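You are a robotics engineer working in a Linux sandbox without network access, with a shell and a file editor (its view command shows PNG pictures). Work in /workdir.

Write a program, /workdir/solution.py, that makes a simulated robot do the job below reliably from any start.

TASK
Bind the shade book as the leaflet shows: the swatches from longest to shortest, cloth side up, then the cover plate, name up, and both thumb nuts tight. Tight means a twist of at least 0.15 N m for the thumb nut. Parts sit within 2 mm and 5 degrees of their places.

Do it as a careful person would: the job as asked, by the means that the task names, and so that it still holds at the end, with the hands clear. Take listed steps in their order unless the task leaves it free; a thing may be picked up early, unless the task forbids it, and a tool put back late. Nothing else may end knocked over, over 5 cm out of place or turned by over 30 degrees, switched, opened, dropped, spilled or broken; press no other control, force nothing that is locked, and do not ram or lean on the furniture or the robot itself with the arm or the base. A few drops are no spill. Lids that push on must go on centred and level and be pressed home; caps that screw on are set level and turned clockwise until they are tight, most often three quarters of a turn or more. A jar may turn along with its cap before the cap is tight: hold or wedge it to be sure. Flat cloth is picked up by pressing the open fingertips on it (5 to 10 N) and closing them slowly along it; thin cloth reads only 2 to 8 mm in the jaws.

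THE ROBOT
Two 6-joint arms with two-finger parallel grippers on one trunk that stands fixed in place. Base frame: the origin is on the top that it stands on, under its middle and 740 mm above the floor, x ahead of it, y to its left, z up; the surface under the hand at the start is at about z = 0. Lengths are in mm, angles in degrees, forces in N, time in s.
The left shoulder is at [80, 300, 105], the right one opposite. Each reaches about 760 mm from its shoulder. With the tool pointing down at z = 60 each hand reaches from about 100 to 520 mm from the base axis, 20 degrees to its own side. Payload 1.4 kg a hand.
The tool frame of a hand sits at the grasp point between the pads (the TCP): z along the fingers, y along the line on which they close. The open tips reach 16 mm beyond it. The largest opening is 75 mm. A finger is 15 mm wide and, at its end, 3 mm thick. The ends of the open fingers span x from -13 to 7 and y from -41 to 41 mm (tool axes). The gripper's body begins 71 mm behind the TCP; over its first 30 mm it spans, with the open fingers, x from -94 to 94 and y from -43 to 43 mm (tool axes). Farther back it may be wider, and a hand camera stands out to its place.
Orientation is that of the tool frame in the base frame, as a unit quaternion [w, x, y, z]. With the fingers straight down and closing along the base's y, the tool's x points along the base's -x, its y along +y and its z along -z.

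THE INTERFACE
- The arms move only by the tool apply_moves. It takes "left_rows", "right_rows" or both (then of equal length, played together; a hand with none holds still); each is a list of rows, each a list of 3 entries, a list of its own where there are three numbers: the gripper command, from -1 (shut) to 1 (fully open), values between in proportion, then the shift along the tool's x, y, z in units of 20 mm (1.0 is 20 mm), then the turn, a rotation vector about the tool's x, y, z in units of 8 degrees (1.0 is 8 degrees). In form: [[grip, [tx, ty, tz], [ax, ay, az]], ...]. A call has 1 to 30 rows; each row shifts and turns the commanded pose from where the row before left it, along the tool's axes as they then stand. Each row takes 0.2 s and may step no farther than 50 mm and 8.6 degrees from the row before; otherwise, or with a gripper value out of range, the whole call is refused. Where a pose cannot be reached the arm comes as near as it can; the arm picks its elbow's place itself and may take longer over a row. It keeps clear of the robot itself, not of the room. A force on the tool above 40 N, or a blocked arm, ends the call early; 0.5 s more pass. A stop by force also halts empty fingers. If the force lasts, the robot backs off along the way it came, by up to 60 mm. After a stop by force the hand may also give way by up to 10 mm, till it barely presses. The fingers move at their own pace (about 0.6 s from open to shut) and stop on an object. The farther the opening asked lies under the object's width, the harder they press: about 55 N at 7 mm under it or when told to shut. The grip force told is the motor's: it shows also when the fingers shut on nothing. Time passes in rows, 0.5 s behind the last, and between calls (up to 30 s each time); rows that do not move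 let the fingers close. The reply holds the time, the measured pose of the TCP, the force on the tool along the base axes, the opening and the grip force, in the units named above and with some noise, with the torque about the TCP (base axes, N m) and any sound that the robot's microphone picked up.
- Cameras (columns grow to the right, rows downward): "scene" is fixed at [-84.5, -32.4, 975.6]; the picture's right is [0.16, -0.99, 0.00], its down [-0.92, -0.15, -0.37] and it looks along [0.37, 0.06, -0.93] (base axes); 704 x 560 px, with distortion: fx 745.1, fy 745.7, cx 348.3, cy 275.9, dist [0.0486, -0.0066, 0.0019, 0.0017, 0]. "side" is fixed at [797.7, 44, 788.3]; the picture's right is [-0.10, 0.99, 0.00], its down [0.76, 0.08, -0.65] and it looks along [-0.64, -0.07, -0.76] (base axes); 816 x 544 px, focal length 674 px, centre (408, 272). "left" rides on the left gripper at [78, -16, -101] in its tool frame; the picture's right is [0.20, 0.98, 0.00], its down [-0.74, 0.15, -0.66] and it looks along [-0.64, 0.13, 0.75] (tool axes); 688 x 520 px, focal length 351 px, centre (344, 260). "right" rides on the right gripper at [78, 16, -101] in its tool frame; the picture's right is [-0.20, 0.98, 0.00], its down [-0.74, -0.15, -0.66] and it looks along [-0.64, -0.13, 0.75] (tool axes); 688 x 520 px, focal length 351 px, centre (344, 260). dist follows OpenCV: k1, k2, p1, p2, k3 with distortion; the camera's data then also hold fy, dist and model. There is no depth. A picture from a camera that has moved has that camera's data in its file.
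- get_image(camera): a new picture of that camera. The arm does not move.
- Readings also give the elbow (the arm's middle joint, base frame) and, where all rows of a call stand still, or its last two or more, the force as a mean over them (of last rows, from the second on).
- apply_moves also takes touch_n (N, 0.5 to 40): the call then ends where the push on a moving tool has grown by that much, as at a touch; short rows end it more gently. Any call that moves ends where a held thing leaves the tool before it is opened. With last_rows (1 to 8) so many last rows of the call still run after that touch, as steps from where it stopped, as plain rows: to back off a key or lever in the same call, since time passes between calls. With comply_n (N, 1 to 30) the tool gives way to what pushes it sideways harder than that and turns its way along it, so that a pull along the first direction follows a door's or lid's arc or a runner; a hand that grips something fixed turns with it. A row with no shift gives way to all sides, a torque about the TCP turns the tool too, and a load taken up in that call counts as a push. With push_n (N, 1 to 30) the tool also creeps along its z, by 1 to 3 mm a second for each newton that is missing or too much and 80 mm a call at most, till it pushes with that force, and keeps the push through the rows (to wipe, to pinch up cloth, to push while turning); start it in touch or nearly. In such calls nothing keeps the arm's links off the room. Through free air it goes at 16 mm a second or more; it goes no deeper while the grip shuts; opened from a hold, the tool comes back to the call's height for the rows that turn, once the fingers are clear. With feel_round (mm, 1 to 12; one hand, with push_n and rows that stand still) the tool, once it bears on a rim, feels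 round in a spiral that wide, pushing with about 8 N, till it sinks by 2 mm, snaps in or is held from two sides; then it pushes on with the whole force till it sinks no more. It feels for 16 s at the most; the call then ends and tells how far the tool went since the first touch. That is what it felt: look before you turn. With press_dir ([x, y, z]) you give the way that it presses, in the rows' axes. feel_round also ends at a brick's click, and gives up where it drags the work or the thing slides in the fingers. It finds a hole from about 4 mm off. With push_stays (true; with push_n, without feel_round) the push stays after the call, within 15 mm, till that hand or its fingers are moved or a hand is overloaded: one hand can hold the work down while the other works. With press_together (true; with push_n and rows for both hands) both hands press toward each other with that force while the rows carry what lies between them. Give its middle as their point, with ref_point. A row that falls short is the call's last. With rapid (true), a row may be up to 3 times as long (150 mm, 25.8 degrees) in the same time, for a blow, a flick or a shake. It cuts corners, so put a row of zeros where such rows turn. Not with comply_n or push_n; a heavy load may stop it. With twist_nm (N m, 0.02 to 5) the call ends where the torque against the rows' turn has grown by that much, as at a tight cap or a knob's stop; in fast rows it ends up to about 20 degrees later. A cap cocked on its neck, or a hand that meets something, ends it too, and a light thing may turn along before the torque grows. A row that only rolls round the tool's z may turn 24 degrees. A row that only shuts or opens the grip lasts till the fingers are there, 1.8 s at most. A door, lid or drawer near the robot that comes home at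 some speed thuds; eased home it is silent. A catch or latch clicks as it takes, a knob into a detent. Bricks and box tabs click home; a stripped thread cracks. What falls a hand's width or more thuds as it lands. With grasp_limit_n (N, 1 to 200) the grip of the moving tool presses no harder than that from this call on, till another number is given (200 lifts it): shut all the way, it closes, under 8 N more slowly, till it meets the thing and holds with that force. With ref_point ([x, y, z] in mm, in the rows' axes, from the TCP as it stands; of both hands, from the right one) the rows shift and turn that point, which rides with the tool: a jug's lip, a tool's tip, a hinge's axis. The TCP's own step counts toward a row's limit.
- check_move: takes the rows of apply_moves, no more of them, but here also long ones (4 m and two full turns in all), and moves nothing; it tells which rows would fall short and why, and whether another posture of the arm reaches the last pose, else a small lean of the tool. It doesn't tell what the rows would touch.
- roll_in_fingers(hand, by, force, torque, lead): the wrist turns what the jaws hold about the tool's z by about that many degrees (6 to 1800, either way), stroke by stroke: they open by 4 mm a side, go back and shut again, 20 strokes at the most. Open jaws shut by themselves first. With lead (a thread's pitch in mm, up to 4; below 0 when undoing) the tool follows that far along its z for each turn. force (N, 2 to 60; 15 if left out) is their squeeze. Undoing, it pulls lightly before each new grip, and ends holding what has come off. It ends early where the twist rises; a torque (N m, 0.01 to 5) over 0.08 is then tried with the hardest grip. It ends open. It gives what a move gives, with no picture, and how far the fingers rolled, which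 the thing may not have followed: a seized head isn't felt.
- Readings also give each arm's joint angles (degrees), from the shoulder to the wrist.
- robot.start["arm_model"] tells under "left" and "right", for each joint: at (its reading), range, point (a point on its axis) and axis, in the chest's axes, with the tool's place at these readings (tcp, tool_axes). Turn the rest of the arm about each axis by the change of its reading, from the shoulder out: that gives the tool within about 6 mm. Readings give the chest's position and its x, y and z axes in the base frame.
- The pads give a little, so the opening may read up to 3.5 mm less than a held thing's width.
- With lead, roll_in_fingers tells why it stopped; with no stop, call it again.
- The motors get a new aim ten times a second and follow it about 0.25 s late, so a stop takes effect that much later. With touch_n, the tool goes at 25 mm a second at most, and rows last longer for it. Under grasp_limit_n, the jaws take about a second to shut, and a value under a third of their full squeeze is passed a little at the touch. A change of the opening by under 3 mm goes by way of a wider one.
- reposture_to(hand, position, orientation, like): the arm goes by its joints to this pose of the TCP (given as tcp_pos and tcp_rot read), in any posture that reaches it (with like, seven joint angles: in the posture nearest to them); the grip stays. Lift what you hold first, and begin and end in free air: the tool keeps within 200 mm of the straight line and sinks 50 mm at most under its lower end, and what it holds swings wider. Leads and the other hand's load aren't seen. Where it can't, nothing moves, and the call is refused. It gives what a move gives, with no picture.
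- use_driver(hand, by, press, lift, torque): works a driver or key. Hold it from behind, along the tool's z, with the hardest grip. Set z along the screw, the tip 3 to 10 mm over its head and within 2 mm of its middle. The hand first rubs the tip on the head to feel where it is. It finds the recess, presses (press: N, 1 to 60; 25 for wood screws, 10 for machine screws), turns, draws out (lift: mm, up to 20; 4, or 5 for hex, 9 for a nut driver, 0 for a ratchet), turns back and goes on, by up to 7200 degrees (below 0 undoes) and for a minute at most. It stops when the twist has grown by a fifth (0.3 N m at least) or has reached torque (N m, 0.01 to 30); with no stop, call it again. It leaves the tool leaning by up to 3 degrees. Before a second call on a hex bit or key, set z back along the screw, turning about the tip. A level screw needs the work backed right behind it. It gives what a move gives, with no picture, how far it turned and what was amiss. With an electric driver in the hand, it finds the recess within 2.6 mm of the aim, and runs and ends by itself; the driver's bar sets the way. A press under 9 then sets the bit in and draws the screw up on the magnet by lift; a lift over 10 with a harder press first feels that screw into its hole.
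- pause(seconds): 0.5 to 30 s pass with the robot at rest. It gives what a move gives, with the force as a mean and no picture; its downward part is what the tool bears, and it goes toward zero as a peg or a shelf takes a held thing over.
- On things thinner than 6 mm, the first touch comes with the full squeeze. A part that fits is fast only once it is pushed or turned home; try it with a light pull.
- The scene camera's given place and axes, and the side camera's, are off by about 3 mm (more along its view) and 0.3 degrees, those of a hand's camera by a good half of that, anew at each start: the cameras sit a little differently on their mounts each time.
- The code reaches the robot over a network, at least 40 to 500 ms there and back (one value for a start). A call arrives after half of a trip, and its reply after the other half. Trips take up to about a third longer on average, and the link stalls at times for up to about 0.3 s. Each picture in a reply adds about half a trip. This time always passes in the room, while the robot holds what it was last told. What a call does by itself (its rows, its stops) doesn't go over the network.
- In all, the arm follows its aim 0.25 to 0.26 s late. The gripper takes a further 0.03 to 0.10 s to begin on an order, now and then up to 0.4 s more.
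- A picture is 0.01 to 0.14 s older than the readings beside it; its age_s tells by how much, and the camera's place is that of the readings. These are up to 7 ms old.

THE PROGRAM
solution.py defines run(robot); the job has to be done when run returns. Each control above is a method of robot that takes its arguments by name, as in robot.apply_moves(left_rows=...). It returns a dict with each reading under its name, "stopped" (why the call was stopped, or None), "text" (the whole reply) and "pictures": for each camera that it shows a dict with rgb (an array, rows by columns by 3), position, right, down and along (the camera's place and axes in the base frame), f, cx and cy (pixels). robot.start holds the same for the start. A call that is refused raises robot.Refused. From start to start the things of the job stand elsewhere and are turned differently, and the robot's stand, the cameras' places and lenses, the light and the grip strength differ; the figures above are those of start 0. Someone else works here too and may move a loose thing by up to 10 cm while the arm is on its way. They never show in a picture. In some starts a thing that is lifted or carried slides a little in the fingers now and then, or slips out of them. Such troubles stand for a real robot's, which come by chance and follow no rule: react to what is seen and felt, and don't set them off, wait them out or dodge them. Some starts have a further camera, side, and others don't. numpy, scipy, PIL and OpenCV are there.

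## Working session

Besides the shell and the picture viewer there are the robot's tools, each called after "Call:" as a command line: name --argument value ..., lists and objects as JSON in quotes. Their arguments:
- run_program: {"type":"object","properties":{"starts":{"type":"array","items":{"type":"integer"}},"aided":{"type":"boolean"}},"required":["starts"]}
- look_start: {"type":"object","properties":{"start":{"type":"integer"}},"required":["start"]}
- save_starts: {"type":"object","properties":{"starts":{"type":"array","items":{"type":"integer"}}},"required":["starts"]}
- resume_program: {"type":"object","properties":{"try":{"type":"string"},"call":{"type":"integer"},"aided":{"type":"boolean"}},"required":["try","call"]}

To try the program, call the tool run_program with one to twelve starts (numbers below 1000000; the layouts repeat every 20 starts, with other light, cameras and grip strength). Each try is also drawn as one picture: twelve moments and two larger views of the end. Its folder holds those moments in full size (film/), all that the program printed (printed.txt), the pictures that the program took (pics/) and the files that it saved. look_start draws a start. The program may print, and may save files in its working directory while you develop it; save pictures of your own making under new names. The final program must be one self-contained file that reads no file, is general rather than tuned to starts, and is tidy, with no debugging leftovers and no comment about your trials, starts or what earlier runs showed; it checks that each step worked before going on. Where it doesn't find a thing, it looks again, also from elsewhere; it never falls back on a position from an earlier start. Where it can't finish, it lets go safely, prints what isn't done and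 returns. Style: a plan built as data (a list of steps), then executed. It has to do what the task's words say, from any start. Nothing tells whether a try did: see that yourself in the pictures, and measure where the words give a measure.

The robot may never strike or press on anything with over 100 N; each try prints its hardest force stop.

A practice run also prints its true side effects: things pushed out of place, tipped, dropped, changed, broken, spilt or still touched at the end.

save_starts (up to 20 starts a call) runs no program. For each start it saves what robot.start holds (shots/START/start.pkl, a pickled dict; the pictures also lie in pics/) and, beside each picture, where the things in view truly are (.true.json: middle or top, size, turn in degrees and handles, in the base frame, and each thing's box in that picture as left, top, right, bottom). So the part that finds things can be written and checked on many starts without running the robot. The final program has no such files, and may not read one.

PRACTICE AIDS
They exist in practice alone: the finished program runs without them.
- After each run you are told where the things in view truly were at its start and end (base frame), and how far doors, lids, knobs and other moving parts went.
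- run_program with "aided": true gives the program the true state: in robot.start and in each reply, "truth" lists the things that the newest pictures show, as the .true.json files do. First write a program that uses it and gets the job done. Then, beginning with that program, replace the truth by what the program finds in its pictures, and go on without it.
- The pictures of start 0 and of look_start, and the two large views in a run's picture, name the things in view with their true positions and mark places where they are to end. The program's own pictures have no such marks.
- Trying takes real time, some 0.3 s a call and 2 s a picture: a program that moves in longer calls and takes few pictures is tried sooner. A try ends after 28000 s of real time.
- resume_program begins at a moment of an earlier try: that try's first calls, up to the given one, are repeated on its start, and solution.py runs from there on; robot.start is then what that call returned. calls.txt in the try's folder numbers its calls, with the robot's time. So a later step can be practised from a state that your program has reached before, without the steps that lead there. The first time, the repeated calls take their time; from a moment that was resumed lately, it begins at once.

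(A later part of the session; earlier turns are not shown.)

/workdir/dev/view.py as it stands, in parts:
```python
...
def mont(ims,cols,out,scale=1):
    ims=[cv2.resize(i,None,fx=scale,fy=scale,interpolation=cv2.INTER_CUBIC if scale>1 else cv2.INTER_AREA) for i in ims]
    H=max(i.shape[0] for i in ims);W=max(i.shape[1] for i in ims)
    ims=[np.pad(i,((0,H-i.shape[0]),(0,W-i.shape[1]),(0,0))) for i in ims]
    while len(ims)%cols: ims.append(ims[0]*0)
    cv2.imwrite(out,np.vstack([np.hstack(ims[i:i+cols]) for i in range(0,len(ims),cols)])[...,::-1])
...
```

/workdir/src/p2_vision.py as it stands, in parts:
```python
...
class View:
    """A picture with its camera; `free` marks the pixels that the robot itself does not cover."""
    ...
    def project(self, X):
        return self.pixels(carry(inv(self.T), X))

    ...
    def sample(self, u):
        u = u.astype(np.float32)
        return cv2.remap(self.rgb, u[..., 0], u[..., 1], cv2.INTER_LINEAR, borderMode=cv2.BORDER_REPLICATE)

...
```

```bash
cd /workdir; cat src/p4_job.py; cat dev/view.py; cat dev/t13.py
```

```text
# ---------------------------------------------------------------- the job

TABLE = (40.0, 640.0, -560.0, 560.0)
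RESTING = (1.0, 1.0, 0.15, 0.08, 0.08, 0.3)


class Job:
    def __init__(self, robot):
        self.robot = robot
        self.arms = [Arm(robot, side, robot.start) for side in ('right', 'left')]
        self.board, self.back, self.posts = Board(), Back(), Posts()
        self.posts.T = self.back.T
        self.plates = {name: Plate(name) for name in LENGTH}
        self.known, self.stack = [], []
        self.scene_fix = np.eye(4)

    # -- looking

    def scene(self, camera='scene'):
        view = View(self.robot.get_image(camera=camera)['pictures'][camera])
        view.T[:] = self.scene_fix @ view.T
        return view

    def survey(self):
        for arm in self.arms:
            arm.park()
        view = self.scene()
        given = view.T.copy()
        best = 0.0
        for T in candidates(view, self.back, TABLE, BACK_TOP, range(-88, 90, 4)):
            self.board.T[:] = raised(T @ pose(t=(-BACK_ON_BOARD, 0, 0)), BOARD_TOP - BACK_TOP)
            count = fit(view, [], [self.board], {self.board: (8, 8, 6, 0.5, 0.5, 3)}, (12, 8, 5, 3))[self.board]
            if share(count) > best:
                best, found = share(count), self.board.T.copy()
        if best < 0.4:
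            raise Trouble('the board is not in sight')
        self.board.T[:] = level(*found[:2, 3], BOARD_TOP, yaw_of(found))
        self.scene_fix = self.board.T @ inv(found)
        view.T[:] = self.scene_fix @ given
        self.back.T[:] = self.board.T @ pose(t=(BACK_ON_BOARD, 0, BACK_TOP - BOARD_TOP))
        self.known = [self.board, self.back, self.posts]
        for plate in self.plates.values():
            self.spot(view, plate, [RISER_TOP])

    def spot(self, view, plate, floors):
        others = [b for b in self.known if b is not plate]
        best, found = 0.0, None
        for floor in floors:
            for T in candidates(view, plate, TABLE, floor + plate.thickness, range(0, 360, 6), count=4):
                plate.T[:] = T
                count = fit(view, others, [plate], {plate: (4, 4, 0.1, 0.05, 0.05, 4)}, (5, 3, 2))[plate]
                score = count[0] / len(plate.edges) + 0.02 * np.cos(np.radians(yaw_of(plate.T) - yaw_of(self.back.T)))
                if score > best:
                    best, found = score, plate.T.copy()
        self.known = others
        if best < 0.3:
            return False
        plate.T[:] = found
        self.known.append(plate)
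        return True

    def calibrate(self, arm, view):
        """Finds where the hand's camera sits from where it shows the fingertips."""
        tips = Fingertips(arm.gap())
        best = 0.55
        for offset in [(0, 0, 0), (0, 2.5, 0), (0, -2.5, 0), (2, 0, 2), (-2, 0, -2)]:
            tips.T[:] = arm.reading() @ pose(t=offset)
            count = fit(view, [], [tips], {tips: (3, 3, 3, 0.01, 0.01, 0.01)}, (12, 8, 5, 3, 2))[tips]
            if share(count) > best:
                best, arm.mount, arm.mount_known = share(count), (inv(arm.reading()) @ tips.T)[:3, 3], share(count) > 0.8

    def look(self, arm, wide=False):
        """Takes a picture with the hand's camera and finds from it where the hand and its load truly are."""
        view = View(self.robot.get_image(camera=arm.side)['pictures'][arm.side])
        if not arm.mount_known and arm.load is None:
            self.calibrate(arm, view)
        camera = inv(arm.reading() @ pose(t=arm.mount)) @ view.T
        view.T[:] = arm.tool() @ camera
        view.pivot = arm.tool()[:3, 3]
        view.cover_gripper(arm.tool(), arm.gap())
        scenery, load = [b for b in self.known if b is not arm.load], [arm.load] if arm.load else []
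        if load:
            arm.load.T[:] = arm.tool() @ arm.hold
            view.held = fit(view, [], load, {arm.load: (3, 3, 3, 4, 4, 4)}, (16, 10, 5, 3, 2))[arm.load]
            arm.hold = inv(arm.tool()) @ arm.load.T
        guess, best, found = view.T.copy(), -1, None
        for search in (False, True)[:1 + wide]:
            view.T[:] = guess
            if search:
                aim_by_colour(view, scenery)
            spread = (6, 6, 6, 3, 3, 3) if wide else (2, 2, 2, 0.7, 0.7, 0.7)
            counts = fit(view, scenery + load, scenery, {view: spread}, (12, 8, 5, 3) if wide else (8, 5, 3))
            total = sum(c[0] for c in counts.values())
            if total > best:
                best, found, view.counts = total, view.T.copy(), counts
        view.T[:] = found
        arm.learn(view.T @ inv(camera))
        if load:
            arm.load.T[:] = arm.tool() @ arm.hold
        return view

    # -- plates

    def seat(self, plate):
        """Where the plate belongs."""
        below = list(self.plates.values())[:list(self.plates).index(plate.name)]
        return raised(self.back.T, sum(p.thickness for p in below) + plate.thickness)

    def plate_grasp(self, plate):
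        options = []
        for arm in self.arms:
            for lean in range(14, 37, 2):
                depth = 14.8 * np.cos(np.radians(lean)) + 5.5 * np.sin(np.radians(lean))
                hold = pose(hand_axes(0, lean), (-8, 0, depth - plate.thickness - 3.5))
                poses = [plate.T @ hold, raised(plate.T @ hold, 70), self.seat(plate) @ hold, raised(self.back.T @ hold, 70)]
                joints = [arm.solve(T) for T in poses]
                if all(q is not None and q[2] > np.radians(48) for q in joints):
                    options.append((lean - 0.05 * arm.sign * (plate.T[1, 3] - self.back.T[1, 3]), arm, hold))
                    break
        if not options:
            raise Trouble(f'no hand reaches both the {plate.name} plate and the posts')
        return min(options, key=lambda o: o[0])[1:]

    def clear_for(self, arm):
        for other in self.arms:
            if other is not arm and not other.parked:
                other.park()

    def pick_plate(self, plate):
        arm, hold = self.plate_grasp(plate)
        self.clear_for(arm)
        arm.opening = OPEN
        arm.travel(raised(plate.T @ hold, 50), 95)
        for height in (22, None):
            view = self.look(arm, wide=True)
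            count = fit(view, self.known, [plate], {plate: (3, 3, 2, 1, 1, 2)}, (8, 5, 3, 2))[plate]
            if share(count) < 0.5:
                raise Trouble(f'the {plate.name} plate is not where it was')
            if height:
                arm.settle(raised(plate.T @ hold, height))
        arm.glide(plate.T @ hold, 5)
        arm.set_opening(0)
        if not 50 < arm.gap() < 59:
            raise Trouble(f'the fingers missed the {plate.name} plate')
        arm.load, arm.hold = plate, inv(arm.tool()) @ plate.T
        self.look(arm)
        arm.glide(raised(arm.tool(), 25), 6)
        self.look(arm)
        return arm

    def miss(self, arm, goal, points):
        """How far the load will be from the goal once it is lowered to it: x, y and the turn."""
        T = arm.tool() @ arm.hold
        T = arm.lowered(T[2, 3] - goal[2, 3]) @ T
        return np.r_[goal[:2, 3] - T[:2, 3], np.radians(yaw_of(goal) - yaw_of(T)) * points]

    def trim(self, arm, goal, span):
        for _ in range(8):
            error = self.miss(arm, goal, span)
            if np.hypot(*error[:2]) + abs(error[2]) < 0.35:
                return
            T, J, _ = arm.chain.forward(arm.joints())
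            lever = (T @ arm.hold)[:3, 3] - T[:3, 3]
            J = np.vstack([(J[:3] + np.cross(J[3:].T, lever).T)[:2], J[5] * span])[:, 3:]
            arm.nudge(np.r_[0, 0, 0, np.linalg.solve(J.T @ J + 100 * np.eye(3), J.T @ error)])

    def thread_plate(self, arm, plate):
        meet = raised(self.back.T, POST_HEIGHT + plate.thickness - 1)
        arm.travel(raised(meet, 18) @ inv(arm.hold), 92)
        for _ in range(8):
            self.look(arm, wide=_ == 0)
            error, gap = self.miss(arm, meet, HOLE_X), plate.T[2, 3] - meet[2, 3]
            off = np.hypot(*error[:2]) + abs(error[2])
            note('hover', error, gap, np.degrees(rotvec(plate.T[:3, :3])))
            if off > 3 or tilt_of(arm.lowered(gap) @ plate.T) > 1.5 or gap < 1.5:
                arm.settle(inv(arm.lowered(14)) @ meet @ inv(arm.hold))
            elif gap > 8:
                arm.lower(gap - 5)
                self.trim(arm, meet, HOLE_X)
            elif off > 0.6:
                self.trim(arm, meet, HOLE_X)
            else:
                break
        arm.lower(gap + 9)
        self.look(arm)
        note('in', (inv(meet) @ plate.T)[:3, 3], np.degrees(rotvec(plate.T[:3, :3])))
        if plate.T[2, 3] - meet[2, 3] > -3:
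            raise Trouble('not on the posts')
        arm.glide(raised(self.seat(plate), 4) @ inv(arm.hold), 4)
        self.look(arm)
        note('down', (inv(self.seat(plate)) @ plate.T)[:3, 3], np.degrees(rotvec(plate.T[:3, :3])))
        arm.set_opening(OPEN)
        arm.load = None
        plate.T[:] = self.seat(plate)
        self.stack.append(plate)
        arm.glide(raised(arm.tool(), 100 - arm.tool()[2, 3]), 12)
        view = self.look(arm, wide=True)
        count = fit(view, self.known, [plate], {plate: (3, 3, 3, 2, 2, 2)}, (8, 5, 3, 2))[plate]
        note('placed', count, (inv(self.seat(plate)) @ plate.T)[:3, 3], np.degrees(rotvec(plate.T[:3, :3])))


def run(robot):
    job = Job(robot)
    job.survey()
    for plate in job.plates.values():
        job.thread_plate(job.pick_plate(plate), plate)
import sys,pickle,cv2,numpy as np
def mont(ims,cols,out,scale=1):
    ims=[cv2.resize(i,None,fx=scale,fy=scale,interpolation=cv2.INTER_CUBIC if scale>1 else cv2.INTER_AREA) for i in ims]
    H=max(i.shape[0] for i in ims);W=max(i.shape[1] for i in ims)
    ims=[np.pad(i,((0,H-i.shape[0]),(0,W-i.shape[1]),(0,0))) for i in ims]
    while len(ims)%cols: ims.append(ims[0]*0)
    cv2.imwrite(out,np.vstack([np.hstack(ims[i:i+cols]) for i in range(0,len(ims),cols)])[...,::-1])
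if __name__=='__main__':
    st,L=pickle.load(open(f'../runs/{sys.argv[1]}/log.pkl','rb'))
    idx=eval(sys.argv[2]); cols=int(sys.argv[3]); sc=float(sys.argv[4]) if len(sys.argv)>4 else 1
    crop=eval(sys.argv[5]) if len(sys.argv)>5 else (0,9999,0,9999)
    ims=[]
    for i in idx:
        im=L[i]['pic']['rgb'][crop[0]:crop[1],crop[2]:crop[3]].copy(); cv2.putText(im,f"{i} {L[i]['tag']}",(2,12),0,.4,(255,255,0),1); ims.append(im)
    mont(ims,cols,'../pics/v.png',sc)
import pickle,json,time,sys
exec(''.join(open(f'../src/{n}.py').read() for n in('p1_geometry','p2_vision','p3_arm','p4_job')))
np.set_printoptions(precision=1,suppress=True,linewidth=200)
class R:
    def get_image(s,camera): return s.start
Arm.park=lambda s:None
for s in eval(sys.argv[1]):
    r=R(); r.start=pickle.load(open(f'../shots/{s}/start.pkl','rb')); j=Job(r); t=time.time(); j.survey()
    T={x['name'].split()[-1 if 'book' in x['name'] else 0]:x for x in json.load(open(f'../shots/{s}/pics/000_scene.true.json'))['things']}
    B=level(*T['board']['centre'][:2],11); G=B@inv(j.board.T); o=[]
    for n,p in j.plates.items():
        P=G@p.T; o.append(n+' '+(str(np.r_[P[:2,3]-T[n]['centre'][:2]-[LENGTH[n]/2-42,0],yaw_of(P)]) if p in j.known else 'NONE'))
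    for a in j.arms: j.calibrate(a,View(r.start['pictures'][a.side]))
    print(s,round(time.time()-t,1),(j.board.T-B)[:2,3],*o,[a.mount_known for a in j.arms])
```

View /workdir/start0/pics/000_scene.png

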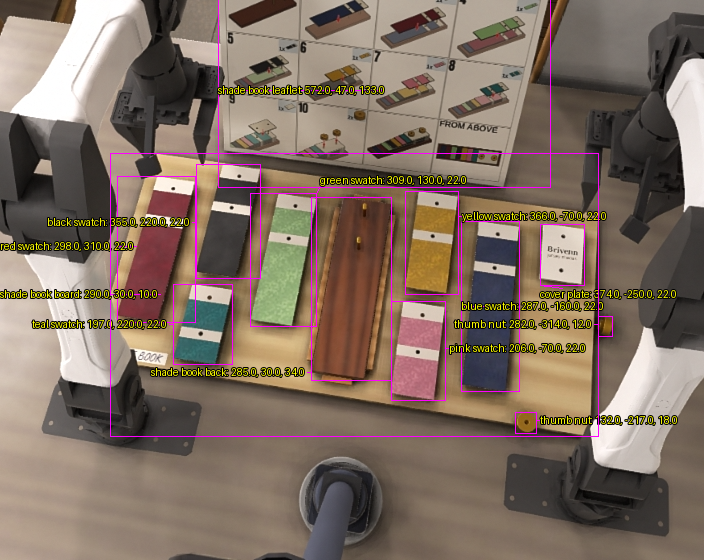

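```bash
cd /workdir/src; cat p1_geometry.py p2_vision.py p3_arm.py p4_job.py dbg.py > ../solution.py; python3 -c "import ast;ast.parse(open('../solution.py').read())"; cat ../shots/4/pics/000_scene.true.json | head -c 3000
```

```text
{"time_s": 0.0, "things": [{"name": "blue swatch", "centre": [337.0, -210.0, 22.0], "size": [56.0, 238.0, 3.0], "yaw": -90.0, "tilt": 0, "foot_top_z": [20.0, 23.0], "box": [360, 133, 471, 246]}, {"name": "red swatch", "centre": [348.0, 260.0, 22.0], "size": [56.0, 216.0, 3.0], "yaw": -90.0, "tilt": 0, "foot_top_z": [20.0, 23.0], "box": [135, 281, 238, 405]}, {"name": "green swatch", "centre": [359.0, 80.0, 22.0], "size": [56.0, 194.0, 3.0], "yaw": -90.0, "tilt": 0, "foot_top_z": [20.0, 23.0], "box": [228, 221, 321, 327]}, {"name": "black swatch", "centre": [405.0, 170.0, 22.0], "size": [56.0, 172.0, 3.0], "yaw": -90.0, "tilt": 0, "foot_top_z": [20.0, 23.0], "box": [171, 236, 257, 332]}, {"name": "yellow swatch", "centre": [416.0, -120.0, 22.0], "size": [56.0, 150.0, 3.0], "yaw": -90.0, "tilt": 0, "foot_top_z": [20.0, 23.0], "box": [310, 147, 385, 223]}, {"name": "pink swatch", "centre": [256.0, -120.0, 22.0], "size": [56.0, 128.0, 3.0], "yaw": -90.0, "tilt": 0, "foot_top_z": [20.0, 23.0], "box": [368, 214, 441, 288]}, {"name": "teal swatch", "centre": [247.0, 170.0, 22.0], "size": [56.0, 106.0, 3.0], "yaw": -90.0, "tilt": 0, "foot_top_z": [20.0, 23.0], "box": [235, 321, 302, 394]}, {"name": "cover plate", "centre": [424.0, -300.0, 22.0], "size": [56.0, 84.0, 4.0], "yaw": -90.0, "tilt": 0, "foot_top_z": [20.0, 24.0], "box": [396, 108, 448, 152]}, {"name": "thumb nut", "centre": [182.0, -365.0, 7.0], "size": [25.0, 25.0, 14.0], "yaw": -58.0, "tilt": 0, "foot_top_z": [0.0, 14.0], "box": [529, 198, 544, 213]}, {"name": "thumb nut", "centre": [279.0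, -370.0, 7.0], "size": [25.0, 25.0, 14.0], "yaw": -141.0, "tilt": 0, "foot_top_z": [0.0, 14.0], "box": [494, 158, 509, 173]}, {"name": "shade book back", "centre": [335.0, -20.0, 34.0], "size": [70.0, 260.0, 46.0], "yaw": -90.0, "tilt": 0, "foot_top_z": [11.0, 57.0], "box": [270, 184, 393, 320]}, {"name": "shade book board", "centre": [340.0, -20.0, 10.0], "size": [660.0, 320.0, 20.0], "yaw": -90.0, "tilt": 0, "foot_top_z": [0.0, 20.0], "box": [120, 98, 532, 445]}, {"name": "shade book leaflet", "centre": [623.0, -19.0, 133.0], "size": [420.0, 193.0, 265.0], "yaw": -90.0, "tilt": 0, "foot_top_z": [0.0, 265.0], "box": [53, -11, 357, 241]}]}
```

Call:
run_program --starts '[4]'

```text
start 4: the program ran to its end; ended at 293 s after 178 calls; force stops 0; side effects: swatch yellow is still touched; picture: runs/007_start4/film.png
truly, at the start (base frame, mm): blue swatch middle [337.0, -210.0, 22.0], turned -90.0 degrees; red swatch middle [348.0, 260.0, 22.0], turned -90.0 degrees; green swatch middle [359.0, 80.0, 22.0], turned -90.0 degrees; black swatch middle [405.0, 170.0, 22.0], turned -90.0 degrees; yellow swatch middle [416.0, -120.0, 22.0], turned -90.0 degrees; pink swatch middle [256.0, -120.0, 22.0], turned -90.0 degrees; teal swatch middle [247.0, 170.0, 22.0], turned -90.0 degrees; cover plate middle [424.0, -300.0, 22.0], turned -90.0 degrees; thumb nut middle [182.0, -365.0, 7.0], turned -58.0 degrees; thumb nut middle [279.0, -370.0, 7.0], turned -141.0 degrees; shade book back middle [335.0, -20.0, 34.0], turned -90.0 degrees; shade book board middle [340.0, -20.0, 10.0], turned -90.0 degrees; shade book leaflet middle [623.0, -19.0, 133.0], turned -90.0 degrees
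truly, at the end (base frame, mm): blue swatch middle [337.0, -20.0, 25.0], turned -90.0 degrees; red swatch middle [348.0, -20.0, 27.0], turned -90.0 degrees; green swatch middle [359.0, -20.0, 30.0], turned -90.0 degrees; black swatch middle [370.0, -20.0, 33.0], turned -90.0 degrees; yellow swatch middle [384.0, -19.0, 58.0], turned -90.0 degrees; pink swatch middle [256.0, -120.0, 22.0], turned -90.0 degrees; teal swatch middle [247.0, 170.0, 22.0], turned -90.0 degrees; cover plate middle [424.0, -300.0, 22.0], turned -90.0 degrees; thumb nut middle [182.0, -365.0, 7.0], turned -58.0 degrees; thumb nut middle [279.0, -370.0, 7.0], turned -141.0 degrees; shade book back middle [335.0, -20.0, 34.0], turned -90.0 degrees; shade book board middle [340.0, -20.0, 10.0], turned -90.0 degrees; shade book leaflet middle [623.0, -19.0, 133.0], turned -90.0 degrees
CRASH pick_plate(plate), plate)
    ~~~~~~~~~~~~~~~~^^^^^^^^^^^^^^^^^^^^^^^^^^^^^^
  File "solution.py", line 799, in thread_plate
    raise Trouble('not on the posts')
<run_path>.Trouble: not on the posts
```

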